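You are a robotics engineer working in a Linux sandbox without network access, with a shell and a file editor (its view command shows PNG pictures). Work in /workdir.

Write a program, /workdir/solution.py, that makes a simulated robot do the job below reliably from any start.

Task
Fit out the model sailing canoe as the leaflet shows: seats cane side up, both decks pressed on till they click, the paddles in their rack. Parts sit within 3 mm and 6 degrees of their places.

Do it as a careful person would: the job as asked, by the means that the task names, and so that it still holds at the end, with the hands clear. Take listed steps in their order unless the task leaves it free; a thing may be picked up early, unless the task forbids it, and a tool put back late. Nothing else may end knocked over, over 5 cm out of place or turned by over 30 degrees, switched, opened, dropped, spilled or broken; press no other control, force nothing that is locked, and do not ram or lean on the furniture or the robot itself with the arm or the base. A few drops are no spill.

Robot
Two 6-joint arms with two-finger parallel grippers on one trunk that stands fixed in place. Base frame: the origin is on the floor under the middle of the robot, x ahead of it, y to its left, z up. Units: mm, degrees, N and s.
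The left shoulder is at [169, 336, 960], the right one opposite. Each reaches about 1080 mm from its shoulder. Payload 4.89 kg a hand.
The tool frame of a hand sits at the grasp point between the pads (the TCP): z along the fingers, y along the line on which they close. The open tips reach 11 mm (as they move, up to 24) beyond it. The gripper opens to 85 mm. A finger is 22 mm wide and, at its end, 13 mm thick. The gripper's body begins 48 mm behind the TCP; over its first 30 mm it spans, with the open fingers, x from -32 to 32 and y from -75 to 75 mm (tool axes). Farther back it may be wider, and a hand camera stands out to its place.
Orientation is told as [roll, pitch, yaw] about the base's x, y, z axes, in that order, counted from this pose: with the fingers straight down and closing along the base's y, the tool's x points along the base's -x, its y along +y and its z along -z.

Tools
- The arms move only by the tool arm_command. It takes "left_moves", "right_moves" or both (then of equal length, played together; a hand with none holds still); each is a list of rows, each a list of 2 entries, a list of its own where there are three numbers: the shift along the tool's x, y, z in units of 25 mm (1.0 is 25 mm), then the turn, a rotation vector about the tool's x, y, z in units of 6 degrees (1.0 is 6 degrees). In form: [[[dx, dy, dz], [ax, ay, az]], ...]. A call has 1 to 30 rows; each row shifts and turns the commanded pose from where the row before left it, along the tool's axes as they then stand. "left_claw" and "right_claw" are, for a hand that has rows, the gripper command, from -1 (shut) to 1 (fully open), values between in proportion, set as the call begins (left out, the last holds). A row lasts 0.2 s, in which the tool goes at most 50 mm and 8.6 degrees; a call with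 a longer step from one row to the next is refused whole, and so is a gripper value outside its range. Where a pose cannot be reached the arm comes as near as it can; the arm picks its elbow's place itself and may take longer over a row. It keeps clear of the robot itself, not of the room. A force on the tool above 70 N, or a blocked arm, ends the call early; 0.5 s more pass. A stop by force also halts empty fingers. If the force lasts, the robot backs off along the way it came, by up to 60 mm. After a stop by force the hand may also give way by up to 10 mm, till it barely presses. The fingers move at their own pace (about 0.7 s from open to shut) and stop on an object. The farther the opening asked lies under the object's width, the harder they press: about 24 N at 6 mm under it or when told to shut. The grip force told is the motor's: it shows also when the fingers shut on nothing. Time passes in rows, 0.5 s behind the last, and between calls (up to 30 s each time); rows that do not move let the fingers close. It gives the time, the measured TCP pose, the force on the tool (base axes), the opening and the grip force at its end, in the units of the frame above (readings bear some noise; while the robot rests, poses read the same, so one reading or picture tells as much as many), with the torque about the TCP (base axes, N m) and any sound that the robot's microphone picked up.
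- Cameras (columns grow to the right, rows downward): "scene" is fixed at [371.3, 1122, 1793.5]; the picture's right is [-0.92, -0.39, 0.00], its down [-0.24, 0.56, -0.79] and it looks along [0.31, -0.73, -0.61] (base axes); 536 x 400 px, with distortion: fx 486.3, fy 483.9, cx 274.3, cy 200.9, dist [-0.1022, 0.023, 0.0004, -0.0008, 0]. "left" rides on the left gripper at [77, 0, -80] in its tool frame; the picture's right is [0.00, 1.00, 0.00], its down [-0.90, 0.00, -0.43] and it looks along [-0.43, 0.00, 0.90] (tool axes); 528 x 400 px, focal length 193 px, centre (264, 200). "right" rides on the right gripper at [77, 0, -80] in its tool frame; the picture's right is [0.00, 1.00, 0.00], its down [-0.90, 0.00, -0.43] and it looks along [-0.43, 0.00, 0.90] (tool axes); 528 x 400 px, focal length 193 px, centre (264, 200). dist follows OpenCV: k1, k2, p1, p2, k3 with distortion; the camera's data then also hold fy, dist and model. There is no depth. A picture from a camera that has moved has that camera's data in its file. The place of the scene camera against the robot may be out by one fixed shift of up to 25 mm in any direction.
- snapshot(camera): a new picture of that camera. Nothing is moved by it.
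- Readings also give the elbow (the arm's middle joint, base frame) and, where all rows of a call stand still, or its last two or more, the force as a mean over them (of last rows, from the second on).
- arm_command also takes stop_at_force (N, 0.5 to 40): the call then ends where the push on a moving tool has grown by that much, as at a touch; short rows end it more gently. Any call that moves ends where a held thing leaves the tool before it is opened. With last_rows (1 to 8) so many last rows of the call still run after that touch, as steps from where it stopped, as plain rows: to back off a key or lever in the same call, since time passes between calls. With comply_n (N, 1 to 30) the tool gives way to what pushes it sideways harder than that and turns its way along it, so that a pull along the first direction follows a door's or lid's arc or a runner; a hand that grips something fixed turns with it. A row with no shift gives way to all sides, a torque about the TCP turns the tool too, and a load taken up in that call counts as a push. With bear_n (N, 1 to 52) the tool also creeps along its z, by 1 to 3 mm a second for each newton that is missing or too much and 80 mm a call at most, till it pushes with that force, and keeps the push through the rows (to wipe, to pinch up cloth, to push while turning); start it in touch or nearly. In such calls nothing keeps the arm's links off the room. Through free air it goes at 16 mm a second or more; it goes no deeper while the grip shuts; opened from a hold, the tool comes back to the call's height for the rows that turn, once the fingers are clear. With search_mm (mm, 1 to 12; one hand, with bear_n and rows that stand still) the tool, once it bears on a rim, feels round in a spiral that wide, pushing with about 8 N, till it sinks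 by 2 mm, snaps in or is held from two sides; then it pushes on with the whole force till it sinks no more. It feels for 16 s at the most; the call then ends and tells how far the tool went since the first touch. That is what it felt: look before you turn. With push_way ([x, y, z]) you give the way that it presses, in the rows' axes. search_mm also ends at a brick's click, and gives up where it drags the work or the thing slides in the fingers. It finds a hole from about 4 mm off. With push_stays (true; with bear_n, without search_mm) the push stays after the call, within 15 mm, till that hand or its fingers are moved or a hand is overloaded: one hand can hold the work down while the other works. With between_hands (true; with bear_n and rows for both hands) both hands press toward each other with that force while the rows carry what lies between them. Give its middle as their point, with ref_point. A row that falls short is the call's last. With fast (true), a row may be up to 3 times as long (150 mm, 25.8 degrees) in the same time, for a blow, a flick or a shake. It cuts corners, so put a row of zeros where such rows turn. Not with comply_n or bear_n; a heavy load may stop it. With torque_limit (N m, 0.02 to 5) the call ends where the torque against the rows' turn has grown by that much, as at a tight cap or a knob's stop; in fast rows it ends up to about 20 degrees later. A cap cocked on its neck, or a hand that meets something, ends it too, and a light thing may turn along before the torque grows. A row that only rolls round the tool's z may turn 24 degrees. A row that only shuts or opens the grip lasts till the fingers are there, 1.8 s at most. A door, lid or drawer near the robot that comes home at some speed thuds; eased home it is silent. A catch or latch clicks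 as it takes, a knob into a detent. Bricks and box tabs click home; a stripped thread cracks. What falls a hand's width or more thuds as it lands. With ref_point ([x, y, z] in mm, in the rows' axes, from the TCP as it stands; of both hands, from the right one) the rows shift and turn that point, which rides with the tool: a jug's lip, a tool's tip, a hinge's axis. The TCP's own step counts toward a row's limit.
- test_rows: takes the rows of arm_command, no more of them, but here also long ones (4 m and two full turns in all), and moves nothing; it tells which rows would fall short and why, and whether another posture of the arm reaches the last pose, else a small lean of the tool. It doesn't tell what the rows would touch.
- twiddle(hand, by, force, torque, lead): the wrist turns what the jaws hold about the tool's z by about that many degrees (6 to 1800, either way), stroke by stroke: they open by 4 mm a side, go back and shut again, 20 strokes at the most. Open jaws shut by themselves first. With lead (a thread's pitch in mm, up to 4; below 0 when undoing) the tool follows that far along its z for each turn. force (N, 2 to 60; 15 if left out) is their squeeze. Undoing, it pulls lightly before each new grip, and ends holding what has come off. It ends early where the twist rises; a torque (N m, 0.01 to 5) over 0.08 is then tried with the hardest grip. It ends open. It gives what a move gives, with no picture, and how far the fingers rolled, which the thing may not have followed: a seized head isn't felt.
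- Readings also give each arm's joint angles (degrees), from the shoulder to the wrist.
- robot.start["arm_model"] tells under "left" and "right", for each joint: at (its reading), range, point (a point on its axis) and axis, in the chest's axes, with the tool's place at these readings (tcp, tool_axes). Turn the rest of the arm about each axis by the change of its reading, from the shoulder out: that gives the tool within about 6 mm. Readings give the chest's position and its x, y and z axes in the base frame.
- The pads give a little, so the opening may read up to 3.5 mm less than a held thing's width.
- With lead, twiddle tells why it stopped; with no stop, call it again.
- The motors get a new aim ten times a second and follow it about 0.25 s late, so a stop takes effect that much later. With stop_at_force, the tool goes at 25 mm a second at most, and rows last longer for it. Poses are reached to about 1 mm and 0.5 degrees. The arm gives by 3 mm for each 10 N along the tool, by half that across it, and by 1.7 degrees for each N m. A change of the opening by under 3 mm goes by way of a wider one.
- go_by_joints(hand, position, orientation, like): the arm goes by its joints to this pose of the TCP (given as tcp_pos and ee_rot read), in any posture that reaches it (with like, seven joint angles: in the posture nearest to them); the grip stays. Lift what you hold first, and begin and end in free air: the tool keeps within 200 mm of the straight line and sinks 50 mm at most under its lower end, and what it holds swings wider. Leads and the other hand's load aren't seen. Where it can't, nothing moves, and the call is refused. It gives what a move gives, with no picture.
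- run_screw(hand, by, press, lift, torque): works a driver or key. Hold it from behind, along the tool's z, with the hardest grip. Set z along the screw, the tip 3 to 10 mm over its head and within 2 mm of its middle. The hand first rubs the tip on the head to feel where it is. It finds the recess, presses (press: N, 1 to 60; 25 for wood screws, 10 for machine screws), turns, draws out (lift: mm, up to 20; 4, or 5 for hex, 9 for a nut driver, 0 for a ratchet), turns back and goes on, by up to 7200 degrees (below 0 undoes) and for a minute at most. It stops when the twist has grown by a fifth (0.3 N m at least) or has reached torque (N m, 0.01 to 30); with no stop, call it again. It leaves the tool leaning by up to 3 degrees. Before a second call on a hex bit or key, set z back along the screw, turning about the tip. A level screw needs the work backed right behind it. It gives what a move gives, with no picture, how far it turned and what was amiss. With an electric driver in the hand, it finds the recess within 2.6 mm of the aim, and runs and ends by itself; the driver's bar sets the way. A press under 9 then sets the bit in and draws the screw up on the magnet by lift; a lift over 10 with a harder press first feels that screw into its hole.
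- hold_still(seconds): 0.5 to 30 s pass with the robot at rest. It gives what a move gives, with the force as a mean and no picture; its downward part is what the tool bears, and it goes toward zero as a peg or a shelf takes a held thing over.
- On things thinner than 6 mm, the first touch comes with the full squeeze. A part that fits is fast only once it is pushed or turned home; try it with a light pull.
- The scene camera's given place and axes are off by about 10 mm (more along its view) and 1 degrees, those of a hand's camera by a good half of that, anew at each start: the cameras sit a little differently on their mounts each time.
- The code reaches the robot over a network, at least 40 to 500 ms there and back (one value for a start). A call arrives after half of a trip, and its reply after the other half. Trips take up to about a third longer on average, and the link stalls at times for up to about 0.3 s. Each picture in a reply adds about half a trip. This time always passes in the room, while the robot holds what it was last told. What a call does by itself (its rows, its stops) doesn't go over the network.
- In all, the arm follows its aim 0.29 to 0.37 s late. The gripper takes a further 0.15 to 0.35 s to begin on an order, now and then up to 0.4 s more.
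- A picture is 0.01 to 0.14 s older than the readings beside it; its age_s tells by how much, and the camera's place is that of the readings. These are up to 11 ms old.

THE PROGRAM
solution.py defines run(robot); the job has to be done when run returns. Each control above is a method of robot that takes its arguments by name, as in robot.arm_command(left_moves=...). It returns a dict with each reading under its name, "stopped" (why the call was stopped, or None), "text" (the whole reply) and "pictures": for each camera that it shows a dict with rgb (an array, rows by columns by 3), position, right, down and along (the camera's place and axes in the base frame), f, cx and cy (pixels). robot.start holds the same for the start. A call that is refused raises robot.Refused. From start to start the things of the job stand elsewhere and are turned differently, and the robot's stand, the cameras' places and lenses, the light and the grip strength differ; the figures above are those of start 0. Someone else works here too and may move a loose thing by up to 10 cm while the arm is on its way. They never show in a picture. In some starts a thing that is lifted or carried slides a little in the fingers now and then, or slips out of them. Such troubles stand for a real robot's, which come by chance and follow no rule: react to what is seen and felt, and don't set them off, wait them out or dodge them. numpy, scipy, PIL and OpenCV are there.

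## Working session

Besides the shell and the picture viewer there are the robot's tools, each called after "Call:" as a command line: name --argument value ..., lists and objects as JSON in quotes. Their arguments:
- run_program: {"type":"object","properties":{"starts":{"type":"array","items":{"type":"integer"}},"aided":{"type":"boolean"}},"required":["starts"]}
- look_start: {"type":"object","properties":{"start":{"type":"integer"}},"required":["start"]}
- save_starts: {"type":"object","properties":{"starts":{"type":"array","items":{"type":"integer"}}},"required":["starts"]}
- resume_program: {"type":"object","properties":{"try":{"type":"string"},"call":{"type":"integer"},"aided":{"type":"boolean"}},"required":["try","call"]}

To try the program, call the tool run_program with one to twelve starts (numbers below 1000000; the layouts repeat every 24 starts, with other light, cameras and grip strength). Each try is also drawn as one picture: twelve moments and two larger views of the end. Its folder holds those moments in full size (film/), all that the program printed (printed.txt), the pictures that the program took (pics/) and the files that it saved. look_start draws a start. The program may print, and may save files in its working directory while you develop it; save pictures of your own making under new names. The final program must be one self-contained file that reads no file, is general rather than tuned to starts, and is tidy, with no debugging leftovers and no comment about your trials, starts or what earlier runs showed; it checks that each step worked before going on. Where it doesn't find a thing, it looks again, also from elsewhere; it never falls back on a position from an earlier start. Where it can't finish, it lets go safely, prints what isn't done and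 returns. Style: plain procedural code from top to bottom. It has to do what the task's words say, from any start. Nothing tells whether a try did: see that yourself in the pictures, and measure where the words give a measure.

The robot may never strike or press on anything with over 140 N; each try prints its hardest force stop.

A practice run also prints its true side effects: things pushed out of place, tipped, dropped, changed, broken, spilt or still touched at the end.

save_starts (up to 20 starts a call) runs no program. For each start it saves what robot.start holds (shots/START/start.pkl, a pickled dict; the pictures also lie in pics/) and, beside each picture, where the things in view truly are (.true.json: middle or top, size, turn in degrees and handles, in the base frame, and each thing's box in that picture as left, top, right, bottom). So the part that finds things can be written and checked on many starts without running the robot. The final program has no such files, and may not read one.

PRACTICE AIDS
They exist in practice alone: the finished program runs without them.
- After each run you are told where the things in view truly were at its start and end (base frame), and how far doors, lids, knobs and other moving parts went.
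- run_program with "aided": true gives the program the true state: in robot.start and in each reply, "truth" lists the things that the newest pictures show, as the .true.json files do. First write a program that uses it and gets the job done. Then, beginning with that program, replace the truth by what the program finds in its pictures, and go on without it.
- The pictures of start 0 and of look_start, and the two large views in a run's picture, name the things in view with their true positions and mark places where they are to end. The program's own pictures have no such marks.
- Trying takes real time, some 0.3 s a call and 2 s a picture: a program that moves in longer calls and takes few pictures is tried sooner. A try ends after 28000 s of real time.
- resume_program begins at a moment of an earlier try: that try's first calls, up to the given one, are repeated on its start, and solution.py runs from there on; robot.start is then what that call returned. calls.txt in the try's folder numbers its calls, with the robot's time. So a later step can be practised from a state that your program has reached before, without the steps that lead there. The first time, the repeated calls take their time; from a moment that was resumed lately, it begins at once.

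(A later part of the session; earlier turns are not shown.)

```bash
cd /workdir; cat src/e_finding.py
```

```text
# ---------------------------------------------------------------- finding things

CAMERA = shift(77, 0, -80) @ turn("y", -25.5) @ turn("z", 90)
LEVEL = np.array([6, 6, 0.5, 0.3, 0.3, 6])
ANY_WAY = np.array([4, 4, 4, 9, 9, 7])
UPRIGHT = np.array([1.5, 1.5, 1, 3, 3, 4])
HULL_SPREAD = np.array([10, 10, 1, 0.02, 0.02, 3])
SLID_ON_TABLE = np.array([3, 3, 0.03, 0.005, 0.005, 0.5])
KIT_SPREAD = 520.0


def look(world, hand):
    """A new picture from a hand's camera, with all that is needed to measure in it."""
    picture = world["robot"].snapshot(camera=hand)["pictures"][hand]
    told = shift(*picture["position"])
    told[:3, :3] = Rotation.from_matrix(np.c_[picture["right"], picture["down"], picture["along"]]).as_matrix()
    view = {"hand": hand, "rgb": np.float32(picture["rgb"]), "told": told, "tool": tool_of(world, hand),
            "gap": gap_of(world, hand), "f": picture["f"], "centre": np.array([picture["cx"], picture["cy"]]) - 0.5}
    view["paints"], view["free"] = paint_maps(view["rgb"]), clear_of_hand(view, world["mount"][hand])
    if world["held"]:
        world["poses"][world["held"]["name"]] = tool_of(world, world["held"]["hand"]) @ world["held"]["pose"]
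    return view


def overview(world, yaw=0):
    """Pictures of the whole table from above."""
    views = [look(world, hand) for hand, side in SIDES.items() for x, y in ((730, 420), (880, 420), (880, 140), (730, 140))
             if travel(world, hand, poses_of([x, y * side, 1030, 0, -12, yaw * side])[0])]
    return views or [look(world, hand) for hand in SIDES]


def cheapest(options, further_cost):
    """Of options (cost, choice), the choice whose cost is least with its further cost added, and that cost."""
    best, least = None, np.inf
    for cost, choice in sorted(options, key=lambda option: option[0]):
        if cost >= least:
            break
        cost += further_cost(choice)
        if cost < least:
            best, least = choice, cost
    return best, least


def viewpoint(world, name, views):
    """A hand and a pose for it from which a thing is well seen, from another side than in the views."""
    shape, scene = world["shapes"][name], obstacles(world)
    middle, points = moved(world["poses"][name], shape["middle"]), moved(world["poses"][name], shape["few faces"][::5, :3])
    earlier = [unit(middle - camera_of(world, view)[:3, 3]) for view in views]
    options = []
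    for hand, side in SIDES.items():
        away = unit(middle[:2] - (60, 420 * side))
        yaw, lean, farther = np.array(list(itertools.product(range(0, 360, 30), (0, 16, 32), (1, 1.3, 1.7)))).T
        poses = poses_of(np.c_[np.zeros((len(yaw), 3)), lean * away[1], -lean * away[0], yaw])
        rays = poses[:, :3, :3] @ unit(np.array([-0.35, 0, 1]))
        poses[:, :3, 3] = middle - rays * farther[:, None] * (125 + 0.8 * shape["radius"]) - poses[:, :3, :3] @ CAMERA[:3, 3]
        tool = tool_of(world, hand)
        costs = (strain(world, hand, poses) / 2 + 2 * (farther - 1) + 8 * (rays[:, 2] + 0.85) ** 2
                 + np.linalg.norm(poses[:, :3, 3] - tool[:3, 3], axis=1) / 1000 + (1 - poses[:, :3, 0] @ tool[:3, 0]) / 8
                 + sum(12 * np.maximum(rays @ ray - 0.75, 0) for ray in earlier))
        roomy = open_room(world, hand, poses, gap_of(world, hand), scene) > SAFE_ROOM
        options += [(cost, (hand, pose)) for cost, pose in zip(costs[roomy], poses[roomy])]

    def hindrance(choice):
        hand, pose = choice
        if hand_room(pose, gap_of(world, hand), scene, room=SAFE_ROOM) < SAFE_ROOM - 1:
            return np.inf
        eye = (pose @ CAMERA)[:3, 3]
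        return 4 * np.any([hidden_by(world["shapes"][other], place, eye, points)
                           for other, place in world["poses"].items() if other != name], axis=0).mean()

    return cheapest(options, hindrance)[0]


def close_views(world, name, count=2):
    views = []
    for _ in range(count):
        choice = viewpoint(world, name, views)
        if choice and travel(world, *choice):
            views.append(look(world, choice[0]))
    return views


def spread_of(world, name):
    if name in PLANKS or name in world["fallen"]:
        return ANY_WAY
    return UPRIGHT if name in IN_BLOCK else 2 * LEVEL if name == "leaflet" else LEVEL


def stances_of(world, name):
    """Ways in which a thing may lie over the table, before it is turned about the upright."""
    if name in IN_BLOCK:
        return np.array([shift(z=3) @ turn("x", angle) for angle in (-90, 90)])
    return np.array([shift(z=z) for z in ((4, 4, 4, 12, 20) if name in PLANKS else (0,))])


def convincing(found, least=0.95):
    return merit(found) > least and min(found[1:]) > 0.2


def beyond_doubt(name, found):
    """The flat parts look so much alike that only a very good fit rules out a piece of another one."""
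    return convincing(found, 1.3 if name in PLANKS + DECKS else 0.95)


def evidence_for(world, name, views):
    """Colour evidence in which the things that this one may lie on or stand in count as its background."""
    behind = ["rest", "block"] if name in PLACES else []
    if name in world["fallen"]:
        behind += ["hull", *world["fitted"]]
    elif name in PLACES and over_hull(world, name):
        behind = ["hull", *world["fitted"]]
    return [colour_evidence(world, name, view, behind) for view in views]


def over_hull(world, name):
    poses = world["poses"]
    return name in poses and (np.abs(moved(inverse(poses["hull"]), poses[name][:3, 3])[:2] - (20, 0)) < (75, 200)).all()


def look_alikes(world, name):
    """Moves, in a thing's own axes, after which it would look much the same: so a search may have stopped short of them."""
    radius, turns = world["shapes"][name]["radius"], [turn("z", angle) for angle in range(0, 360, 12)]
    if name in IN_BLOCK and name in world["fallen"]:
        ends = np.eye(4), shift(z=2 * world["shapes"][name]["middle"][2]) @ turn("x", 180)
        return np.array([end @ shift(z=share * radius) @ one for end in ends for share in np.linspace(-0.5, 0.5, 21) for one in turns])
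    return np.array(turns + [shift(share * radius) for share in np.linspace(-0.5, 0.5, 21)])


def find_near(world, name, pose, views):
    """Searches the views for a thing close to a pose. It is taken to have stayed there, and a plank to lie level,
    unless another pose fits the pictures clearly better."""
    evidence, spread, shape = evidence_for(world, name, views), spread_of(world, name), world["shapes"][name]
    found = refined(world, name, pose, views, evidence, spread / 2)
    for _ in range(3):
        seeds = np.vstack([scattered(world, np.tile(pose, (60, 1, 1)), spread), pose @ look_alikes(world, name)])
        other = search(world, name, seeds, views, evidence, spread, keep=(5, 3))
        if merit(other) < merit(found) + (0.15 if name in IN_BLOCK else 0.04):
            break
        found, pose = other, other[0]
    if name in PLANKS and name in world["fallen"]:
        found = max(found, *(refined(world, name, found[0] @ turn("x", roll), views, evidence, spread) for roll in (-40, -20, 20, 40, 90)), key=merit)
    if spread is ANY_WAY:
        seeds = np.array([shift(z=z) @ levelled(found[0], shape["middle"]) for z in (-3, 0, 3)])
        level = search(world, name, seeds, views, evidence, [2, 2, 3, 0.2, 0.2, 3], keep=(1, 1))
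        likely = name == "yoke" or name in PLANKS and abs(bottom_of(shape, level[0]) - world["table"]) < 1.5
        if merit(level) > merit(found) - (0.2 if likely else 0.06):
            found = level
    return found


def find(world, name, views):
    """Searches the views for a thing anywhere on the stretch of table where the kit is laid out."""
    evidence = evidence_for(world, name, views)
    seeds = seeds_on_paint(world, name, stances_of(world, name), views, evidence)
    if name in world["fallen"]:
        seeds = np.vstack([seeds[np.linalg.norm(seeds[:, :2, 3] - world["fallen"][name][:2, 3], axis=1) < 300],
                           seeds_in_space(world, name, views, evidence)])
    elif name == "leaflet":
        seeds = seeds[seeds[:, 0, 0] > 0.6]
    elif name != "hull":
        seeds = seeds[np.abs(seeds[:, 1, 3] - world["poses"]["hull"][1, 3]) < KIT_SPREAD]
    return find_near(world, name, search(world, name, seeds, views, evidence, spread_of(world, name))[0], views)


def find_tall_parts(world, views):
    """The tall parts stand in the block; they also tell which way round it is."""
    names = [name for name in IN_BLOCK if name not in world["poses"] and name not in world["fallen"]]
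    evidence = evidence_for(world, "block", views)
    blocks = [world["poses"]["block"] @ turn("z", angle) for angle in (0, 180)]
    scores = np.array([colour_scores(world, name, blocks @ IN_BLOCK[name], views, evidence) for name in names]).reshape(-1, 2)
    way = scores.sum(0).argmax()
    world["poses"]["block"] = blocks[way]
    world["poses"].update({name: blocks[way] @ IN_BLOCK[name] for name, score in zip(names, scores[:, way]) if score > 0})


def socket_darkness(world, name, views):
    """How much darker the middle of a deck's knob is than its rim, as a logarithm."""
    ring = moved(world["poses"][name], prism(np.vstack([circle(0, 0, 1.0, 8), circle(0, 0, 5.0, 8)]), [24]))
    ratios = []
    for view in views:
        if in_sight(world, view, ring, [name]).all():
            light = sample(view["rgb"], project(world, view, ring)[0]).sum(1)
            ratios.append(np.log(np.median(light[8:]) / (light[:8].mean() + 1)))
    return float(np.mean(ratios)) if ratios else 0.0


def tell_decks_apart(world, views):
    """The stern deck is the one with a socket in its knob. Returns whether the two had been mixed up."""
    poses = world["poses"]
    mixed = (all(name in poses and name in loose_things(world) for name in DECKS)
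             and socket_darkness(world, "bow deck", views) > socket_darkness(world, "stern deck", views) + 0.25)
    if mixed:
        poses["bow deck"], poses["stern deck"] = poses["stern deck"], poses["bow deck"]
    return mixed


def cane_shown(world, name, pose, views):
    """1 if the top of a seat at that pose is speckled like cane, -1 if it is plain, 0 if no view shows it."""
    spots, values = moved(pose, box(range(-18, 19), range(-6, 7), [4])), []
    for view in views:
        seen = in_sight(world, view, spots, [name])
        if seen.mean() > 0.4 and unit(camera_of(world, view)[:3, 3] - pose[:3, 3]) @ pose[:3, 2] > 0.45:
            light = np.log(view["rgb"].sum(2) + 10)
            values.append(np.median(np.abs(sample(light - cv2.GaussianBlur(light, (0, 0), 2), project(world, view, spots[seen])[0]))))
    return np.sign(max(values) - 0.022) if values else 0


def right_side_up(world, name, pose, views):
    """A plank fits the pictures as well when it is turned over: a seat's top is its cane side, another's the upper one."""
    return max((pose, pose @ turn("x", 180)), key=lambda side: side[2, 2] / 4 + (name in SEATS and cane_shown(world, name, side, views)))


def loose_things(world):
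    return [name for name in world["shapes"] if name not in ("hull", *world["fitted"], world["held"] and world["held"]["name"])]


def find_things(world, views):
    """Keeps the loose things that the views clearly show where they were, and searches for all others."""
    poses, doubtful = world["poses"], {}
    for name in set(world["fallen"]) & set(loose_things(world)):
        poses.pop(name, None)
    at_hull = {name: poses[name] for name in loose_things(world) if over_hull(world, name)}
    for name in [name for name in loose_things(world) if name in poses]:
        found = find_near(world, name, poses[name], views)
        if beyond_doubt(name, found):
            poses[name] = found[0]
        else:
            doubtful[name] = [found]
            del poses[name]
    for name in ["leaflet", "rest", "block", *PLANKS[:3], *DECKS, *PLANKS[3:]]:
        if name not in poses and name not in world["fallen"]:
            found = max([*doubtful.get(name, []), find(world, name, views)], key=merit)
            if convincing(found) or name not in PLACES and found[2] > 0.25:
                poses[name] = found[0]
        if name == "block" and name in poses:
            find_tall_parts(world, views)
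    # What is in the hull is hard to make out from afar; a close look will tell.
    poses.update({name: pose for name, pose in at_hull.items() if name not in poses})
    if "rest" in poses:
        poses["rest"] = find_near(world, "rest", poses["rest"], views)[0]
    tell_decks_apart(world, views)


def find_fallen(world, name, views):
    """Searches for a part that has left the fingers, in the views and in closer ones of where that happened."""
    world["poses"][name] = world["fallen"][name]
    views = close_views(world, name, 3) + views
    del world["poses"][name]
    found = find(world, name, views)
    if convincing(found, 0.8):
        world["poses"][name] = found[0]


def calibrate(world, hull, views):
    """Learns, by close looks at the hull from all sides, how the cameras really sit. Returns whether that worked."""
    hull = world["poses"]["hull"] = fit_edges(world, "hull", hull, views, HULL_SPREAD, reaches=(12, 9, 6, 4, 3), calibrate=True)[0]
    close = [look(world, hand) for hand, side in reversed(SIDES.items())
             for y, z, lean, yaw in ((120, 150, 0, 80), (100, 165, -25, 0), (130, 165, -20, -85), (110, 150, 0, -175))
             if travel(world, hand, poses_of([hull[0, 3] - 15, hull[1, 3] + y * side, world["table"] + z, 0, lean, yaw * side])[0])]
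    # Pictures from one side can't tell a shift of the hull from one of the cameras; those from the other sides can.
    steps = box(range(-24, 25, 2), range(-24, 25, 2), [0])
    on_mount = {view["hand"]: steps @ camera_of(world, view)[:3, :3] for view in views}
    scores = np.zeros(len(steps))
    for view, evidence in zip(close, evidence_for(world, "hull", close)):
        poses = np.tile(hull, (len(steps), 1, 1))
        poses[:, :3, 3] += steps - on_mount[view["hand"]] @ camera_of(world, view)[:3, :3].T
        scores += colour_scores(world, "hull", poses, [view], [evidence])
    for hand in on_mount:
        world["mount"][hand] = world["mount"][hand] @ shift(*on_mount[hand][scores.argmax()])
    hull, met = fit_edges(world, "hull", shift(*steps[scores.argmax()]) @ hull, views + close, HULL_SPREAD, calibrate=True)
    if met < 0.65:
        world["poses"], world["mount"] = {}, {hand: np.eye(4) for hand in SIDES}
        return False
    world["poses"]["hull"], world["table"] = hull, hull[2, 3]
    return True


def move_hull(world, hull):
    """Notes a new pose of the hull, and takes along what is fitted in it."""
    poses = world["poses"]
    poses.update({name: hull @ inverse(poses["hull"]) @ poses[name] for name in world["fitted"]}, hull=hull)


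def find_hull(world, views):
    """Finds the hull, unless it still is where it was. Returns whether it is found."""
    poses, bare = world["poses"], {**world, "poses": {}}
    if "hull" in poses and fit_edges(world, "hull", poses["hull"], views, HULL_SPREAD / 100, reaches=(2,))[1] > 0.7:
        return True
    hull, met, colour = find(bare, "hull", views)
    if met < 0.25 or colour < 0.2:
        return False
    hull = shift(*hull[:2, 3], world["table"]) @ turn("z", heading(hull))
    if "hull" not in poses:
        return calibrate(world, hull, views)
    move_hull(world, fit_edges(bare, "hull", hull, views, SLID_ON_TABLE)[0])
    return True


def survey(world):
    """Looks over the table, if need be from other sides too, till the hull and every part are found."""
    for yaw in (0, 40, -40):
        views = overview(world, yaw)
        if find_hull(world, views):
            find_things(world, views)
            for name in [name for name in world["fallen"] if name not in world["poses"]]:
                find_fallen(world, name, views)
            if all(name in world["poses"] for name in PLACES):
                break


def goals_of(world, name):
    return [world["poses"]["hull"] @ PLACES[name][0] @ turn("z", angle) for angle in ((0, 180) if name in PLANKS + PADDLES else (0,))]


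def nearest_goal(world, name):
    return min(goals_of(world, name), key=lambda goal: apart(goal, world["poses"][name])[1])


def leaning(name, pose, angles):
    """What tips a tall part, which stands in its place at that pose, about the middle of its hole."""
    hole = pose @ shift(z=PLACES[name][1] / 2)
    return hole @ spin([*angles, 0]) @ inverse(hole)


def in_place(world, name, pose):
    """Whether a part was felt to go home and, at that pose, sits in its place; tall parts may lean in their holes."""
    most_angle = 4.0 if name in PLANKS else 5.0
    steps = [difference(pose, goal) for goal in goals_of(world, name)] if name in world["put in"] else []
    return any(np.hypot(*step[:2]) < 2.5 and -3 < step[2] < 2.2 and np.linalg.norm(step[3:]) < most_angle for step in steps)


def find_seated(world, name, views):
    """Fits a part to the views in the few ways in which it can be off once it has been put in its place."""
    goal, evidence = nearest_goal(world, name), evidence_for(world, name, views)
    spread = [0.03, 1, 2, 0.05, 3, 1.5] if name in PLANKS else [0.1, 0.1, 1, 3, 3, 4]
    leans = ((0, 0), (0, 2.8), (0, -2.8), (2.8, 0), (-2.8, 0)) if name in IN_BLOCK else ((0, 0),)
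    return max((refined(world, name, leaning(name, goal, angles) @ goal, views, evidence, spread, goal @ shift(z=PLACES[name][1] / 2))
                for angles in leans), key=merit)


def locate(world, name):
    """Looks closely at a part; if it isn't where it was, searches the table for it. Returns the pictures that show it."""
    for attempt in range(3):
        if attempt or name not in world["poses"]:
            survey(world)
        if name not in world["poses"]:
            break
        fallen = name in world["fallen"]
        views = close_views(world, name, 2 + (attempt > 0 or fallen or name in PLANKS and name not in world["put in"]))
        if not views:
            continue
        found = find_seated(world, name, views) if name in world["put in"] else None
        if not (found and convincing(found, 0.8) and in_place(world, name, found[0])):
            found = find_near(world, name, world["poses"][name], views)
            if fallen and not convincing(found, 1.4):
                found = max(found, find(world, name, views), key=merit)
            if not (beyond_doubt(name, found) or (attempt or fallen) and convincing(found, 0.95 - 0.1 * fallen * attempt)):
                continue
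        world["poses"][name] = right_side_up(world, name, found[0], views) if name in PLANKS else found[0]
        if not (name in DECKS and tell_decks_apart(world, views)):
            return views
    return []
```

```bash
cd /workdir; cat src/f_planning.py; cat dev/wrap.py; cat dev/q1.py; cat dev/ends.py
```

```text
# ---------------------------------------------------------------- choosing grips

HOVER = 32.0
PITCHES = (0, -12, 12, -24, 24, -36, 36, -48, 48)
MOST_COST = 30.0
# How far a part may be tipped as it is let go: so that it falls flat with its top up, or any other way.
RIGHTING, ANYHOW = (0, 30, 50, 70), (180, 135, 100)


def box_handles(up, middle, size, closings):
    """Handles on a box whose thickness is along z, from each face that looks up, closing along one of the given axes."""
    found, axes = [], np.eye(3)
    for top, closing, side in itertools.product(range(3), closings, (1, -1)):
        if top != closing and abs(up[top]) > 0.55 and size[closing] < 80:
            frame = frame_of(middle, side * axes[closing], np.sign(up[top]) * axes[top]) @ shift(z=size[top] / 2 - size[2])
            reach = min(size[3 - top - closing] / 2 - 9, 52)
            places = np.linspace(-reach, reach, 9) if reach > 10 else (-5, 0, 5)
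            found.append((frame, size[closing], places, (-1.5, 1.3, 2.6, 4.0), 2 * (size[closing] > 30) + (top != 2)))
    return found


def edge_handles(up, corners):
    """Handles across the long edges of a plank that lies rolled on one of them."""
    top = unit(up * (0, 1, 1))
    across, reach = np.cross(top, (1, 0, 0)), corners[:, 0].max() - 9
    return [(frame_of(top * (corners @ top).min(), side * across, top), np.ptp(corners @ across).round(1), np.linspace(-reach, reach, 9), (1.3, 4.0), 3)
            for side in (-1, 1) if np.abs(top).max() < 0.99 and abs(up[0]) < 0.85]


def stick_handles(up, along, width, cost):
    """Handles across something round that lies on its side, at a place along its z."""
    top = unit(up * (1, 1, 0))
    return [(frame_of((0, 0, along) - top * min(width / 2, 4), side * np.cross(top, (0, 0, 1)), top), width, (-3, 0, 3), (1.3,), cost)
            for side in (-1, 1) if abs(up[2]) < 0.85]


def handles(world, name, up, askew):
    """Where a part can be taken when up, in its own axes, is upward: frames that close along y with the hand toward z,
    each with the part's width, the places along x and heights that the finger tips may have, and what it costs to use it."""
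    if name in PLANKS:
        corners = world["shapes"][name]["corners"]
        return box_handles(up, (0, 0, 0), np.ptp(corners, axis=0), (0, 1, 2)) + edge_handles(up, corners) * askew
    if name in DECKS:
        return ([(shift(z=10) @ turn("z", angle), 15.7, (0,), (0,), 0.3 * (angle % 90 > 0)) for angle in range(0, 360, 15)]
                + stick_handles(up, 21, 15.7, 1) + (box_handles(up, (2, 0, 4), (56, 44.6, 7.7), (0, 2)) if up[2] < 0.7 else []))
    if name in PADDLES:
        lying = box_handles(up * (1, 1, 0), (0, 0, 125.5), (18, 8, 8), (0, 1)) + stick_handles(up, 100, 6, 3) + stick_handles(up, 78, 6, 4)
        return lying + [(shift(z=117) @ turn("z", angle), width, (0,), (0, 4), cost)
                        for width, angles, cost in ((8, (0, 180), 0), (18, (90, 270), 2)) for angle in angles]
    width, top, others = (8, 171, (179, 45, 15)) if name == "mast" else (6, 62.5, (68, 27, 10))
    # A pole is best held with its cloth to the side, where the hand's camera sees it and it hides nothing.
    return ([handle for cost, along in enumerate(others, 1) for handle in stick_handles(up, along, width, cost)]
            + [(shift(z=top) @ turn("z", angle), width, (0,), (0,), abs(np.cos(np.radians(angle)))) for angle in range(0, 360, 15)])


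def grips_of(world, name, start, askew):
    """All grips on a part that lies at start, with the pads flat on it or askew: the tool's poses in the part's frame,
    and rows of width, opening and cost."""
    poses, rows = [], []
    for frame, width, places, heights, cost in handles(world, name, start[2, :3], askew):
        for pitch, roll, play in itertools.product(PITCHES, (0, -4, 4, -8, 8) if askew else (0,), (12, 6)):
            opening, tip = min(width + play, 85), finger_tip(width)
            tool = turn("x", roll) @ turn("y", pitch) @ FINGERS_DOWN
            anchor = moved(tool, (11 * np.clip(-pitch / 45, -1, 1), 0, tip))
            bottom = moved(tool, box((-11, 11), (-opening / 2 - 7, opening / 2 + 7), (tip, tip)))[:, 2].min()
            higher_tip = (opening / 2 + 7 + width / 2) * np.sin(np.radians(abs(roll)))
            for place, height in itertools.product(places, [height for height in heights if height + higher_tip < 6.5]):
                poses.append(frame @ shift(place - anchor[0], -anchor[1], height - bottom) @ tool)
                rows.append((width, opening, cost + (pitch / 36) ** 2 + abs(roll) / 4 + abs(place) / 25
                             + max(height, 0) ** 2 / 8 + (play < 12) - 0.2 * (height < 0)))
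    return np.array(poses), np.array(rows)


def crowding(pose, width, opening, scene):
    """What it costs that the hand comes near the obstacles, at a grip and on the way down to it."""
    room = 8.0
    for where, gap in ((pose, opening), (pose, width), (rising(pose, HOVER / 2), opening), (rising(pose, HOVER), opening)):
        room = hand_room(where, gap, scene, room=room)
        if room < 0.9:
            return np.inf
    return 4 / room - 0.5


def rising(poses, rise):
    """Tool poses moved upward, but so that the pads stay in their planes."""
    closing = poses[..., :3, 1]
    way = (0, 0, 1) - closing * closing[..., 2:]
    result = poses.copy()
    result[..., :3, 3] += rise * way / np.maximum(way[..., 2:], 0.1)
    return result


def choose_grip(world, name, start, goals, depth, askew=False):
    """The best way to take a part from start to one of the goals, where it sinks in by depth; None if there is none."""
    grips, rows = grips_of(world, name, start, askew)
    coarse, points = obstacles(world, [name]), obstacles(world, [name], "cloud")[0].T
    itself = obstacles_of(moved(start, world["shapes"][name]["cloud"]))
    picks, gaps, options = start @ grips, np.unique(rows[:, :2], axis=0), []

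    @functools.lru_cache(maxsize=None)
    def scene_at(x, y):
        return obstacles_of(points[np.hypot(points[:, 0] - x, points[:, 1] - y) < 100 + 1.5 * (points[:, 2] - world["table"])])

    @functools.lru_cache(maxsize=None)
    def cost_at_start(index):
        width, opening, _ = rows[index]
        if hand_room(picks[index], opening, itself, room=1.0) < 0.9:
            return np.inf
        return crowding(picks[index], width, opening, scene_at(*start[:2, 3]))

    def further_cost(choice):
        hand, index, goal = choice
        width, opening, _ = rows[index]
        if cost_at_start(index) == np.inf:
            return np.inf
        poses = np.array([picks[index], goal @ grips[index]])
        if arm_room(world, hand, np.vstack([poses, rising(poses, HOVER)]), coarse).min() < 8:
            return np.inf
        return cost_at_start(index) + crowding(poses[1], width, min(width + 8, opening), scene_at(*goal[:2, 3]))

    def over_table(poses, indices):
        heights = np.zeros(len(poses))
        for width, opening in gaps:
            same = (rows[indices, :2] == (width, opening)).all(1)
            heights[same] = np.minimum(lowest(poses[same], width), lowest(poses[same], opening))
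        return heights - world["table"]

    tried = sum(3 * (np.linalg.norm(picks[:, :3, 3] - miss[:3, 3], axis=1) < 10) * (np.abs(picks[:, :3, 1] @ miss[:3, 1]) > 0.9)
                for miss in world["missed"])
    for hand in SIDES:
        taking = rows[:, 2] + tried + (strain(world, hand, picks) + strain(world, hand, rising(picks, HOVER))) / 2
        usable = np.flatnonzero(np.isfinite(taking) & (over_table(picks, slice(None)) > 0.7))
        for goal in goals if len(usable) else []:
            places = goal @ grips[usable]
            costs = (taking[usable] + (strain(world, hand, places) + strain(world, hand, shift(z=depth + 25) @ places)) / 2
                     + np.maximum(1 - over_table(places, usable), 0) / 3 + 5 * (1 - goal[2, 2]) * (name not in IN_BLOCK))
            options += [(cost, (hand, index, goal)) for cost, index in zip(costs, usable) if cost < MOST_COST]
    choice, cost = cheapest(options, further_cost)
    return choice and {"hand": choice[0], "grip": grips[choice[1]], "width": rows[choice[1], 0],
                       "opening": rows[choice[1], 1], "goal": choice[2], "cost": cost}


def plan_fitting(world, name, start):
    """A way to take a part to its place. A pole that lies is first stood there with its cloth any way round."""
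    goals = goals_of(world, name)
    if name in LEANS and start[2, 2] < 0.7:
        goals = [goals[0] @ turn("z", angle) for angle in range(0, 360, 30)]
    return choose_grip(world, name, start, goals, PLACES[name][1])


def free_spots(world, name):
    """Poses in which a part would lie on the table beside the hull with room all round, the handiest first."""
    shape, hull = world["shapes"][name], world["poses"]["hull"]
    stance = turn("x", np.copysign(90, world["poses"][name][2, 1]) * (name in IN_BLOCK)) @ shift(*-shape["middle"])
    x, y, yaw = np.array(list(itertools.product(range(0, 281, 20), range(-340, 341, 20), range(0, 360, 30)))).T
    spots = poses_of(np.c_[x, y, 0 * x, 0 * x, 0 * x, yaw]) @ FINGERS_DOWN
    spots[:, :3, 3] += (*hull[:2, 3], world["table"] - bottom_of(shape, stance))
    outlines = thinned(moved(stance, shape["cloud"])[:, :2], 14) @ spots[:, :2, :2].transpose(0, 2, 1) + spots[:, None, :2, 3]
    rooms = cKDTree(obstacles(world, [name])[0][:2].T).query(outlines, distance_upper_bound=50)[0].min(1).clip(1, 50)
    costs = np.where(rooms > 25, np.abs(x - 150) / 100 + np.abs(y) / 150 + 60 / rooms, np.inf)
    return [spot @ stance for spot in best_distinct(spots, -costs, 36, 70, 20)]


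def tipped(world, name, spot, angles):
    """Poses over a spot in which a part is tipped by one of the angles and just touches the table."""
    shape, ways = world["shapes"][name], np.array([(1, 0, 0), (-1, 0, 0), (0, 1, 0), (0, -1, 0)])
    poses = [spot @ shift(*shape["middle"]) @ spin(way * angle) @ shift(*-shape["middle"])
             for angle in angles for way in ways[:4 if angle % 180 else 1]]
    return [shift(z=world["table"] - bottom_of(shape, pose)) @ pose for pose in poses]


def plan_shifting(world, name):
    """A way to lay a part, if possible top up, on a free spot from which it can be fitted; None if there is none."""
    spots, start = free_spots(world, name), world["poses"][name]
    ways = [((0,), False), ((0,), True)] if name in IN_BLOCK or start[2, 2] > 0.8 else [(RIGHTING, False)]
    if name in world["fallen"] or start[2, 2] < 0.8:
        ways += [(RIGHTING + ANYHOW, False), (RIGHTING + ANYHOW, True)]
    for angles, askew in ways:
        left = spots
        while left:
            landings = [(spot, goal) for spot in left[:12] for goal in tipped(world, name, spot, angles)]
            plan = choose_grip(world, name, start, [goal for _, goal in landings], 0, askew)
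            chosen = plan and next(spot for spot, goal in landings if goal is plan["goal"])
            if plan and plan_fitting(world, name, chosen):
                return plan
            left = [spot for spot in left if spot is not chosen] if plan else left[12:]
    return None


def plan_dragging(world, name):
    """Where the shut fingers can touch the top of a lying part, and the way to draw it that gains the most room; None if there is none."""
    shape, pose, scene = world["shapes"][name], world["poses"][name], obstacles(world, [name], "cloud")
    cloud, middle = moved(pose, shape["cloud"]), moved(pose, shape["middle"])
    beside = cKDTree(scene[0].T[scene[0][2] > cloud[:, 2].min() + 2])
    ways = np.c_[circle(0, 0, 25), np.zeros(16)]
    rooms = np.array([[beside.query(cloud + way * share)[0].min() for share in (0, 0.2, 0.6, 1)] for way in ways])
    gains = rooms[:, 3] - rooms[:, 0] - 10 * (rooms[:, 0] - rooms.min(1))
    way, near = ways[gains.argmax()], cloud[np.linalg.norm(cloud[:, :2] - middle[:2], axis=1) < 8]
    if gains.max() < 2 or not len(near) or name in IN_BLOCK and pose[2, 2] > 0.7:
        return None
    touches = poses_of(np.c_[np.zeros((108, 3)), list(itertools.product((-20, 0, 20), (0, -20, -40), range(0, 360, 30)))])
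    tips = touches[:, :3, :3] @ box((-11, 11), (-7, 7), [finger_tip(0)]).T
    touches[:, :3, 3] = np.r_[middle[:2], near[:, 2].max()] - np.array([tip[:, tip[2] < tip[2].min() + 1].mean(1) for tip in tips])

    def hindrance(choice):
        hand, touch = choice
        stroke = np.array([shift(*way * share) @ touch for share in (0, 0.5, 1)])
        return sum(crowding(one, 0, 0, scene) for one in stroke) if arm_room(world, hand, stroke, scene).min() > 8 else np.inf

    choice = cheapest([(cost, (hand, touch)) for hand in SIDES for touch, cost in
                       zip(touches, strain(world, hand, touches) + strain(world, hand, shift(*way[:2], HOVER) @ touches))], hindrance)[0]
    return choice and {"hand": choice[0], "touch": choice[1], "way": way}


def lying_on(world, name):
    """The loose part that lies on this one, or None."""
    corners = world["shapes"][name]["corners"]
    low, high = corners.min(0), corners.max(0)
    for other in PLANKS + DECKS:
        if {name, other} <= set(world["poses"]) and other not in (name, *world["fitted"]) and world["poses"][name][2, 2] > 0.7:
            points = moved(inverse(world["poses"][name]) @ world["poses"][other], world["shapes"][other]["cloud"])
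            if ((points > (low[0] + 2, low[1] + 2, high[2])) & (points < high + (-2, -2, 8))).all(1).any():
                return other
    return None


# ================= development only
import pickle as _pk, time as _time
np.set_printoptions(precision=1, suppress=True, linewidth=200)
_D = {"n": 0, "t0": _time.time(), "w": None, "truth": None, "seat": np.eye(4)}
_F = open("log.txt", "w")
def _log(*a):
    w = _D["w"]
    print("[%4.0f %4.0f p%d]" % (w["reading"]["time"] if w else 0, _time.time() - _D["t0"], _D["n"]), *a, file=_F, flush=True)
def _wrap(name, after):
    f = globals()[name]
    def g(world, *a, **k):
        _D["w"] = world
        before = {"poses": dict(world["poses"]), "held": world["held"] and dict(world["held"])}
        r = f(world, *a, **k)
        after(world, r, before, *a, **k)
        return r
    globals()[name] = g
def _look(w, v, b, hand):
    v["id"] = _D["n"]
    _pk.dump({"view": {k: (np.uint8(x) if k == "rgb" else x) for k, x in v.items() if k not in ("paints", "free")},
              "world": {k: x for k, x in w.items() if k not in ("robot", "shapes", "reading", "random")}}, open("v%03d.pkl" % _D["n"], "wb"))
    _D["n"] += 1
_wrap("look", _look)
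def _cmd(w, r, b, hand, rows, gap=None, **k):
    R = w["reading"]
    extra = [l[:110] for l in R["text"].split("\n") if l and not l.startswith(("left_", "right_", "chest", "time", "left joints", "right joints"))]
    if extra: _log("   !", hand, [x for x in k if x != "push_way"], extra, "gap", R[hand + "_finger_gap"], R[hand + "_tcp_pos"])
_wrap("command", _cmd)
_wrap("find_near", lambda w, r, b, n, p, v: _log("near", n, r[0][:3, 3], "hd %.0f tilt %.0f" % (heading(r[0]), np.degrees(np.arccos(min(1, r[0][2, 2])))), "moved %.1f/%.1f" % apart(r[0], p), "met %.2f col %.2f" % r[1:], [x.get("id") for x in v][:4]))
_wrap("find_hull", lambda w, r, b, v: _log("hull", r, r and (w["poses"]["hull"][:3, 3], round(heading(w["poses"]["hull"]), 2)), [difference(m, np.eye(4)) for m in w["mount"].values()]))
_wrap("survey", lambda w, r, b: _log("survey: missing", [n for n in w["shapes"] if n not in w["poses"]]))
_wrap("route", lambda w, r, b, h, t, g: r is None and _log("** no route", h, t[:3, 3], tool_of(w, h)[:3, 3]))
_wrap("travel", lambda w, r, b, h, t, g=None: r or _log("** travel failed", h, t[:3, 3], tool_of(w, h)[:3, 3]))
_wrap("find_seated", lambda w, r, b, n, v: _log("seated", n, difference(r[0], nearest_goal(w, n)), "met %.2f col %.2f" % r[1:], [x.get("id") for x in v]))
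def _plan(w, r, b, n, *a):
    _log("plan", n, r and (r["hand"], "cost %.1f w %.0f open %.0f" % (r["cost"], r["width"], r["opening"]), state_of(w, r["hand"], w["poses"][n] @ r["grip"]), "to", state_of(w, r["hand"], r["goal"] @ r["grip"]), "tip %.0f" % np.degrees(np.arccos(min(1, r["goal"][2, 2])))))
_wrap("plan_fitting", _plan); _wrap("plan_shifting", _plan)
_wrap("seems_moved", lambda w, r, b, n, v: r and _log("** seems moved", n))
_wrap("take", lambda w, r, b, n, p, v: _log("take" if r else "** take failed", n, "gap", gap_of(w, p["hand"])))
def _marks(w, r, b, v):
    before, pads = camera_of(w, v) @ w["held"]["marks"][2], pads_of(v)
    d = difference(r[0] @ inverse(before) @ pads, pads)
    _D["mark"] = "share %.2f/%d" % (r[1], len(w["held"]["marks"][0])) + (" SLID %s" % d if np.abs(d).max() > 0.3 else "")
_wrap("follow_marks", _marks)
def _grip(w, v, b, spread):
    n = w["held"]["name"]; p = w["poses"][n]
    if v is None: return _log("** grip lost", n, _D["mark"])
    met = fit_edges(w, n, p, [v], CARRIED / 5, reaches=(2,))[1]
    _log("   grip", _D["mark"], "change", difference(w["held"]["pose"], b["held"]["pose"]), "met %.2f" % met)
_wrap("measure_grip", _grip)
def _aim(w, r, b, n):
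    if r is None: return _log("** aim None")
    _D["seat"] = r @ inverse(w["held"]["pose"]); _D["mark"] = ""
    _log("   aim", difference(r, w["poses"]["hull"] @ n))
_wrap("aim", _aim)
_wrap("bear_down", lambda w, r, b, h, f, n: _log("   bear", f, "off", difference(tool_of(w, h), _D["seat"]), "F", w["reading"].get(h + "_mean force") or w["reading"][h + "_ft_force"]))
_wrap("press_home", lambda w, r, b, g: _log("   home" if r else "** not home", _D["mark"]))
_wrap("insert", lambda w, r, b, g: _log("insert" if r else "** insert failed"))
_wrap("set_down", lambda w, r, b, g: r and _log("set down", g[:3, 3]))
_wrap("still_held", lambda w, r, b: b["held"] and not r and _log("** DROPPED", b["held"]["name"], tool_of(w, b["held"]["hand"])[:3, 3]))
def _inp(w, r, b, n, p):
    if n in w["put in"] and not r: _log("** not in place", n, difference(p, nearest_goal(w, n)))
_wrap("in_place", _inp)
_wrap("fit_part", lambda w, r, b, n: _log("=====" if r else "** FAILED", n))
_wrap("weight_on", lambda w, r, b, h: _log("   weight %.2f" % r))
_wrap("find_fallen", lambda w, r, b, n, v: _log("** fallen", n, "found" if n in w["poses"] else "NOT FOUND", n in w["poses"] and (moved(w["poses"][n], w["shapes"][n]["middle"]), w["poses"][n][2, :3].round(2).tolist()), "truth", _D["truth"] and _D["truth"](n)))
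_wrap("stand_upright", lambda w, r, b, n: r and _log("** stood upright", n))
_wrap("right_side_up", lambda w, r, b, n, p, v: r[2, 2] < 0.8 and _log("** side", n, r[2, :3].round(2).tolist(), [cane_shown(w, n, x, v) for x in (r, r @ turn("x", 180))]))
_wrap("plan_dragging", lambda w, r, b, n: _log("** plan drag", n, r and (r["hand"], state_of(w, r["hand"], r["touch"]), r["way"])))
_wrap("drag", lambda w, r, b, n: _log("** drag", n, r))
# lean of the paddles in each later picture pair
from lib import *
import re
for s in map(int,sys.argv[2:]):
    d='/workdir/runs/%03d_start%d'%(int(sys.argv[1]),s);L=open(d+'/log.txt').read()
    pairs=[tuple(map(int,m)) for m in re.findall(r'seated .*\[(\d+), (\d+)\]',L)];pairs=sorted(set(pairs))
    for n in PADDLES[::-1]:
        first=[tuple(map(int,m)) for m in re.findall(r'seated %s.*\[(\d+), (\d+)\]'%n,L)][-2]
        out=[]
        for p in [p for p in pairs if p>=first]:
            w,_=rv(d,p[1]);V=[rv(d,k)[1] for k in p];g=nearest_goal(w,n)
            f=find_seated(w,n,V);one=[difference(find_seated(w,n,[v])[0],g)[4] for v in V]
            ray=[unit(moved(g,(0,0,80))-camera_of(w,v)[:3,3]) for v in V]
            out.append('%s %.1f met %.2f (%.1f %.1f) rays %s %s'%(p,difference(f[0],g)[4],f[1],*one,ray[0].round(1),ray[1].round(1)))
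        print(s,n);print('   '+'\n   '.join(out))
# ends.py RUN : the last hand-camera view of the canoe in each try
from lib import *
ims=[]
for d in sorted(glob.glob('/workdir/runs/%03d_start*'%int(sys.argv[1])),key=lambda d:int(d.split('start')[-1])):
    k=len(glob.glob(d+'/v*.pkl'))-int(os.environ.get('B',2));w,v=rv(d,k)
    P=project(w,v,moved(w['poses']['hull'],box((-50,100),(-230,230),(0,110))))[0];c=(P.min(0)+P.max(0))/2
    a=project(w,v,moved(w['poses']['hull'],[(20,-200,70),(20,200,70)]))[0];ang=np.degrees(np.arctan2(*(a[1]-a[0])[::-1]));sc=400/np.linalg.norm(a[1]-a[0])
    M=cv2.getRotationMatrix2D(tuple(map(float,a.mean(0))),float(ang),float(sc));M[:,2]+=(260,140)-a.mean(0)
    ims.append(label(cv2.warpAffine(np.uint8(v['rgb'])[...,::-1].copy(),M,(520,280),flags=cv2.INTER_CUBIC),d.split('start')[-1]))
cv2.imwrite('/tmp/a.png',tile(ims,3))
```

```bash
cd /workdir/dev; export OMP_NUM_THREADS=1 OPENBLAS_NUM_THREADS=1; nproc; (python3 q1.py 26 112 113 114 115 116 117 > /tmp/q1a.txt 2>&1 &  python3 q1.py 26 118 119 120 121 122 123 > /tmp/q1b.txt 2>&1 & python3 q1.py 27 100 101 102 103 104 105 > /tmp/q1c.txt 2>&1 & python3 q1.py 27 106 107 108 109 110 111 > /tmp/q1d.txt 2>&1 & wait); cat /tmp/q1[abcd].txt | awk '/paddle/{printf "\n%s: ", $0; next}{printf "%s ", $3}'; echo; grep -l "stood upright" ../runs/02[67]_*/log.txt | wc -l; grep -c "stood upright" ../runs/02[67]_*/log.txt
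```

```text
1

112 aft paddle: -1.3 -1.4 -1.5 -1.0 -1.6 
112 fore paddle: -0.0 -0.5 -0.4 -0.5 
113 aft paddle: -1.6 -2.2 -2.3 -2.8 -2.7 
113 fore paddle: -1.4 -1.1 -0.6 -1.1 
114 aft paddle: -1.6 -1.6 -1.4 -1.4 -1.4 -1.6 
114 fore paddle: -0.5 -0.2 0.1 -0.1 0.1 
115 aft paddle: -0.3 0.1 -0.2 0.1 -0.4 
115 fore paddle: 1.3 0.8 1.4 0.8 
116 aft paddle: 1.2 1.3 1.2 1.3 1.3 1.2 
116 fore paddle: 1.6 1.7 0.9 1.7 
117 aft paddle: -1.5 -1.9 -1.8 -1.6 -1.3 -1.8 
117 fore paddle: -0.3 -0.2 0.9 0.3 0.2 
118 aft paddle: -0.7 -0.2 -0.2 0.1 -0.2 -0.7 
118 fore paddle: -1.2 -1.1 -0.9 -1.5 
119 aft paddle: 1.5 1.6 1.9 1.9 2.2 2.1 2.2 
119 fore paddle: 1.6 1.6 1.7 1.7 
120 aft paddle: 1.6 1.6 1.7 1.9 2.0 1.8 
120 fore paddle: -0.4 -0.3 0.4 -0.2 0.1 
121 aft paddle: -1.0 -1.1 -1.0 -1.3 -1.1 
121 fore paddle: -1.2 -1.3 0.1 -1.3 
122 aft paddle: 1.4 1.7 1.8 1.8 1.0 2.3 2.0 
122 fore paddle: 0.8 0.8 -0.0 1.0 
123 aft paddle: -1.3 -1.3 -1.3 -1.2 -1.6 
123 fore paddle: -1.4 -1.7 -1.0 -1.4 
100 aft paddle: -0.7 -0.3 0.1 -0.1 -0.0 -0.2 
100 fore paddle: -0.9 -1.5 -0.6 -1.1 
101 aft paddle: -1.2 -1.2 -1.2 -1.5 -1.3 
101 fore paddle: -1.2 -1.6 -1.2 -1.4 
102 aft paddle: 1.3 1.3 1.5 1.8 1.3 1.7 
102 fore paddle: 1.5 1.2 1.2 1.7 
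103 aft paddle: -0.1 -0.3 -0.1 -0.3 -0.4 -0.3 
103 fore paddle: -0.9 -1.6 -1.5 -1.1 
104 aft paddle: 1.5 1.4 1.6 1.6 2.0 1.6 
104 fore paddle: 1.1 0.9 0.9 1.1 
105 aft paddle: -1.3 -2.2 -2.3 -2.2 -1.8 -2.8 
105 fore paddle: -1.0 -1.3 -0.6 -1.2 
106 aft paddle: 1.0 1.2 0.8 1.1 1.5 0.5 
106 fore paddle: -0.8 -0.1 -0.7 -0.6 
107 aft paddle: 0.9 -0.0 0.1 -0.7 -0.1 
107 fore paddle: 1.1 1.3 0.7 1.6 
108 aft paddle: -1.0 -1.0 -1.0 -1.0 -0.9 -1.0 
108 fore paddle: 0.4 -0.2 0.1 -0.0 
109 aft paddle: 1.3 1.0 1.0 1.1 1.8 0.8 
109 fore paddle: -1.2 -1.4 -1.2 -1.3 
110 aft paddle: 1.5 1.5 1.7 1.6 2.7 1.9 
110 fore paddle: -1.1 -1.5 -0.7 -1.2 
111 aft paddle: 0.5 -0.1 0.2 -0.2 -0.1 
111 fore paddle: 0.1 -0.3 -6.4 -0.3 
18
../runs/026_start112/log.txt:0
../runs/026_start113/log.txt:0
../runs/026_start114/log.txt:0
../runs/026_start115/log.txt:0
../runs/026_start116/log.txt:2
../runs/026_start117/log.txt:2
../runs/026_start118/log.txt:1
../runs/026_start119/log.txt:2
../runs/026_start120/log.txt:1
../runs/026_start121/log.txt:2
../runs/026_start122/log.txt:2
../runs/026_start123/log.txt:0
../runs/027_start100/log.txt:1
../runs/027_start101/log.txt:1
../runs/027_start102/log.txt:1
../runs/027_start103/log.txt:1
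../runs/027_start104/log.txt:1
../runs/027_start105/log.txt:1
../runs/027_start106/log.txt:2
../runs/027_start107/log.txt:1
../runs/027_start108/log.txt:1
../runs/027_start109/log.txt:1
../runs/027_start110/log.txt:1
../runs/027_start111/log.txt:0
```

```bash
cd /workdir; ls runs/027_start105 | grep -v "^v" ; awk '/===== stern deck/{f=1} f' runs/027_start105/log.txt | cut -c1-220 | head -80
```

```text
calls.txt
film
film.png
log.txt
pics
printed.txt
solution.py
[ 647 1547 p100] ===== stern deck
[ 666 1565 p102] near aft paddle [ 873.5 -225.2  746.1] hd 6 tilt 2 moved 0.8/0.3 met 0.75 col 0.60 [100, 101]
[ 666 1566 p102] plan aft paddle ('right', 'cost 1.0 w 8 open 20', array([ 868.4, -220.1,  889.5,    0.5,  -24.1,    6.8]), 'to', array([779.6, 167. , 905.3,  24. ,   0. ,  90. ]), 'tip 0')
[ 685 1587 p104]    weight -0.02
[ 685 1591 p105]    grip share 0.94/365 change [-0.8 -1.9  0.7  0.5 -0.3 -0.1] met 0.76
[ 685 1591 p105] take aft paddle gap 8.0
[ 693 1602 p106]    grip share 0.93/413 change [ 0.6  0.3 -0.6 -0.2  0.   0.1] met 0.77
[ 693 1602 p106]    aim [ 0.8 -0.3 -0.  -0.   0.  -0.1]
[ 696 1609 p107]    grip share 0.93/411 change [ 0.   0.2  0.1 -0.   0.   0. ] met 0.78
[ 696 1609 p107]    aim [ 0.6 -0.3 -0.  -0.   0.  -0. ]
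[ 719 1634 p107]    bear 3 off [ 0.7  0.  -1.1  0.2  0.1 -0.4] F [-0.04, -0.07, 1.62]
[ 719 1636 p108]    home share 0.82/425
[ 725 1644 p108] insert
[ 740 1660 p110] seated aft paddle [ 0.2  0.1  0.2  0.7 -1.3  0.6] met 0.65 col 0.59 [108, 109]
[ 740 1660 p110] ===== aft paddle
[ 756 1676 p112] near fore paddle [ 869.  -185.4  746.6] hd 6 tilt 3 moved 1.1/1.4 met 0.72 col 0.55 [110, 111]
[ 756 1676 p112] plan fore paddle ('right', 'cost 2.2 w 18 open 30', array([ 867.4, -179.3,  889.3,    8.6,    0.5,   96. ]), 'to', array([777.6, 107.5, 904.5,  -0. , -12. ,   0. ]), 'tip 0')
[ 775 1697 p114]    weight -0.07
[ 775 1699 p115]    grip share 0.72/412 change [-1.8  0.3  0.8 -0.2 -0.8  0. ] met 0.77
[ 775 1699 p115] take fore paddle gap 17.8
[ 782 1709 p116]    grip share 0.79/387 change [-0.2 -0.7 -0.4  0.2  0.1 -0. ] met 0.76
[ 782 1709 p116]    aim [ 0.4 -0.4  0.1 -0.  -0.   0. ]
[ 785 1714 p117]    grip share 0.92/386 change [-0.1  0.2  0.4 -0.   0.  -0. ] met 0.74
[ 785 1714 p117]    aim [ 0.3 -0.2 -0.1  0.  -0.   0. ]
[ 797 1729 p117]    bear 3 off [-0.1  0.2 -0.7 -0.  -0.   0.1] F [0.47, -0.55, 1.53]
[ 797 1732 p118]    home share 0.83/390
[ 804 1736 p118] insert
[ 819 1749 p120] seated fore paddle [-0.4  0.  -0.1  0.1  2.9  0.2] met 0.70 col 0.64 [118, 119]
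[ 819 1749 p120] plan fore paddle ('left', 'cost 0.0 w 8 open 20', array([786.4, 107.4, 902.6,   0. ,   2.9, -89.7]), 'to', array([779.7, 107.5, 902.9,  -0. ,  -0. ,  90. ]), 'tip 0')
[ 856 1780 p120] ** stood upright fore paddle
[ 872 1797 p122] seated fore paddle [ 0.1 -0.  -0.7 -0.3 -1.  -0.2] met 0.79 col 0.57 [120, 121]
[ 872 1797 p122] ===== fore paddle
[ 884 1809 p124] near mast [ 864.3 -140.9  746.8] hd 97 tilt 4 moved 1.3/1.1 met 0.79 col 0.60 [122, 123]
[ 884 1810 p124] plan mast ('right', 'cost 0.2 w 8 open 20', array([ 859. , -128.9,  943.3,   -2.1,  -12.9,    7.2]), 'to', array([695.7, -58.6, 978.3,  -0. , -12. ,   0. ]), 'tip 0')
[ 914 1838 p126]    weight 0.03
[ 914 1840 p127]    grip share 0.88/448 change [-1.3 -0.4  0.1  0.  -0.4  0.6] met 0.90
[ 914 1840 p127] take mast gap 7.9
[ 918 1847 p128]    grip share 0.90/448 change [ 0.7 -0.1 -0.   0.   0.2 -0.3] met 0.83
[ 918 1847 p128]    aim [ 0.1 -0.  -0.  -0.   0.  -0. ]
[ 921 1853 p129]    grip share 0.94/460 change [ 0.4 -0.7 -0.4  0.1  0.1  0.3] met 0.85
[ 921 1853 p129]    aim [ 0.1 -0.2 -0.  -0.  -0.  -0. ]
[ 938 1873 p129]    bear 3 off [-0.1 -0.2 -1.7 -0.  -0.   0.1] F [-0.13, -0.03, 2.21]
[ 938 1875 p130]    home share 0.87/464
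[ 946 1883 p130] insert
[ 954 1893 p132] seated mast [ 0.1 -1.  -0.2 -3.1 -0.3 -0.5] met 0.73 col 0.55 [130, 131]
[ 954 1893 p132] ===== mast
[ 971 1908 p134] near pennant [ 876.8 -270.3  746. ] hd -85 tilt 4 moved 2.2/2.4 met 0.73 col 0.53 [132, 133]
[ 971 1909 p134] plan pennant ('right', 'cost 1.2 w 6 open 18', array([ 876.3, -274.9,  834.4,   -5.2,    6.4, -129.4]), 'to', array([696.1, 234.9, 912.6,   8.5,  -8.5,  45. ]), 'tip 0')
[ 992 1928 p136]    weight 0.03
[ 992 1930 p137]    grip share 0.84/316 change [-0.5  0.1  0.1 -0.1 -0.5 -0.1] met 0.57
[ 992 1930 p137] take pennant gap 5.8
[1002 1941 p138]    grip share 0.78/355 change [ 0.3 -1.   0.4  0.1  0.2 -0.2] met 0.79
[1002 1942 p138]    aim [ 0.7 -0.2  0.   0.   0.  -0. ]
[1004 1946 p139]    grip share 0.88/428 change [ 0.6 -0.2 -0.1 -0.   0.  -0.1] met 0.73
[1004 1946 p139]    aim [ 0.5 -0.3  0.   0.   0.  -0. ]
[1012 1956 p139]    bear 3 off [ 0.1  0.3 -1.8  0.  -0.1  0.1] F [0.47, -0.09, 1.24]
[1012 1958 p140]    home share 0.69/435 SLID [ 0.1  0.1  0.7  0.   0.  -0. ]
[1020 1965 p140] insert
[1037 1979 p142] seated pennant [-0.1 -0.2 -1.3 -2.2  0.9  0.7] met 0.74 col 0.31 [140, 141]
[1037 1979 p142] ===== pennant
[1053 1991 p144] seated floor board [-0.1 -0.1 -0.1 -1.1 -0.  -0.4] met 0.87 col 0.49 [142, 143]
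[1053 1991 p144] seated short seat [ 0.  -0.6 -0.1  0.  -0.8  0. ] met 0.77 col 0.71 [142, 143]
[1053 1991 p144] seated yoke [ 0.  -0.1  0.8  0.  -0.4  0.2] met 0.76 col 0.36 [142, 143]
[1053 1991 p144] seated long seat [-0.  -0.1  0.2 -0.   0.3  0.2] met 0.79 col 0.69 [142, 143]
[1053 1992 p144] seated mast thwart [-0.   0.4  0.7 -0.   1.   0.5] met 0.67 col 0.18 [142, 143]
[1053 1992 p144] seated bow deck [-0.  -0.   0.5 -0.7 -1.7  0.5] met 0.81 col 0.53 [142, 143]
[1053 1992 p144] seated stern deck [ 0.  -0.  -0.7  0.3  0.3 -0.3] met 0.87 col 0.51 [142, 143]
[1053 1993 p144] seated aft paddle [ 0.4  0.  -0.1  0.2 -2.8 -0.1] met 0.79 col 0.65 [142, 143]
[1053 1993 p144] seated fore paddle [ 0.1 -0.   0.  -0.3 -1.2  1.1] met 0.81 col 0.56 [142, 143]
[1053 1994 p144] seated mast [-0.  -1.  -0.3 -3.1  0.1  0.2] met 0.65 col 0.12 [142, 143]
[1053 1994 p144] seated pennant [-0.  -0.2  0.1 -1.5  0.4  2.6] met 0.76 col 0.60 [142, 143]
```

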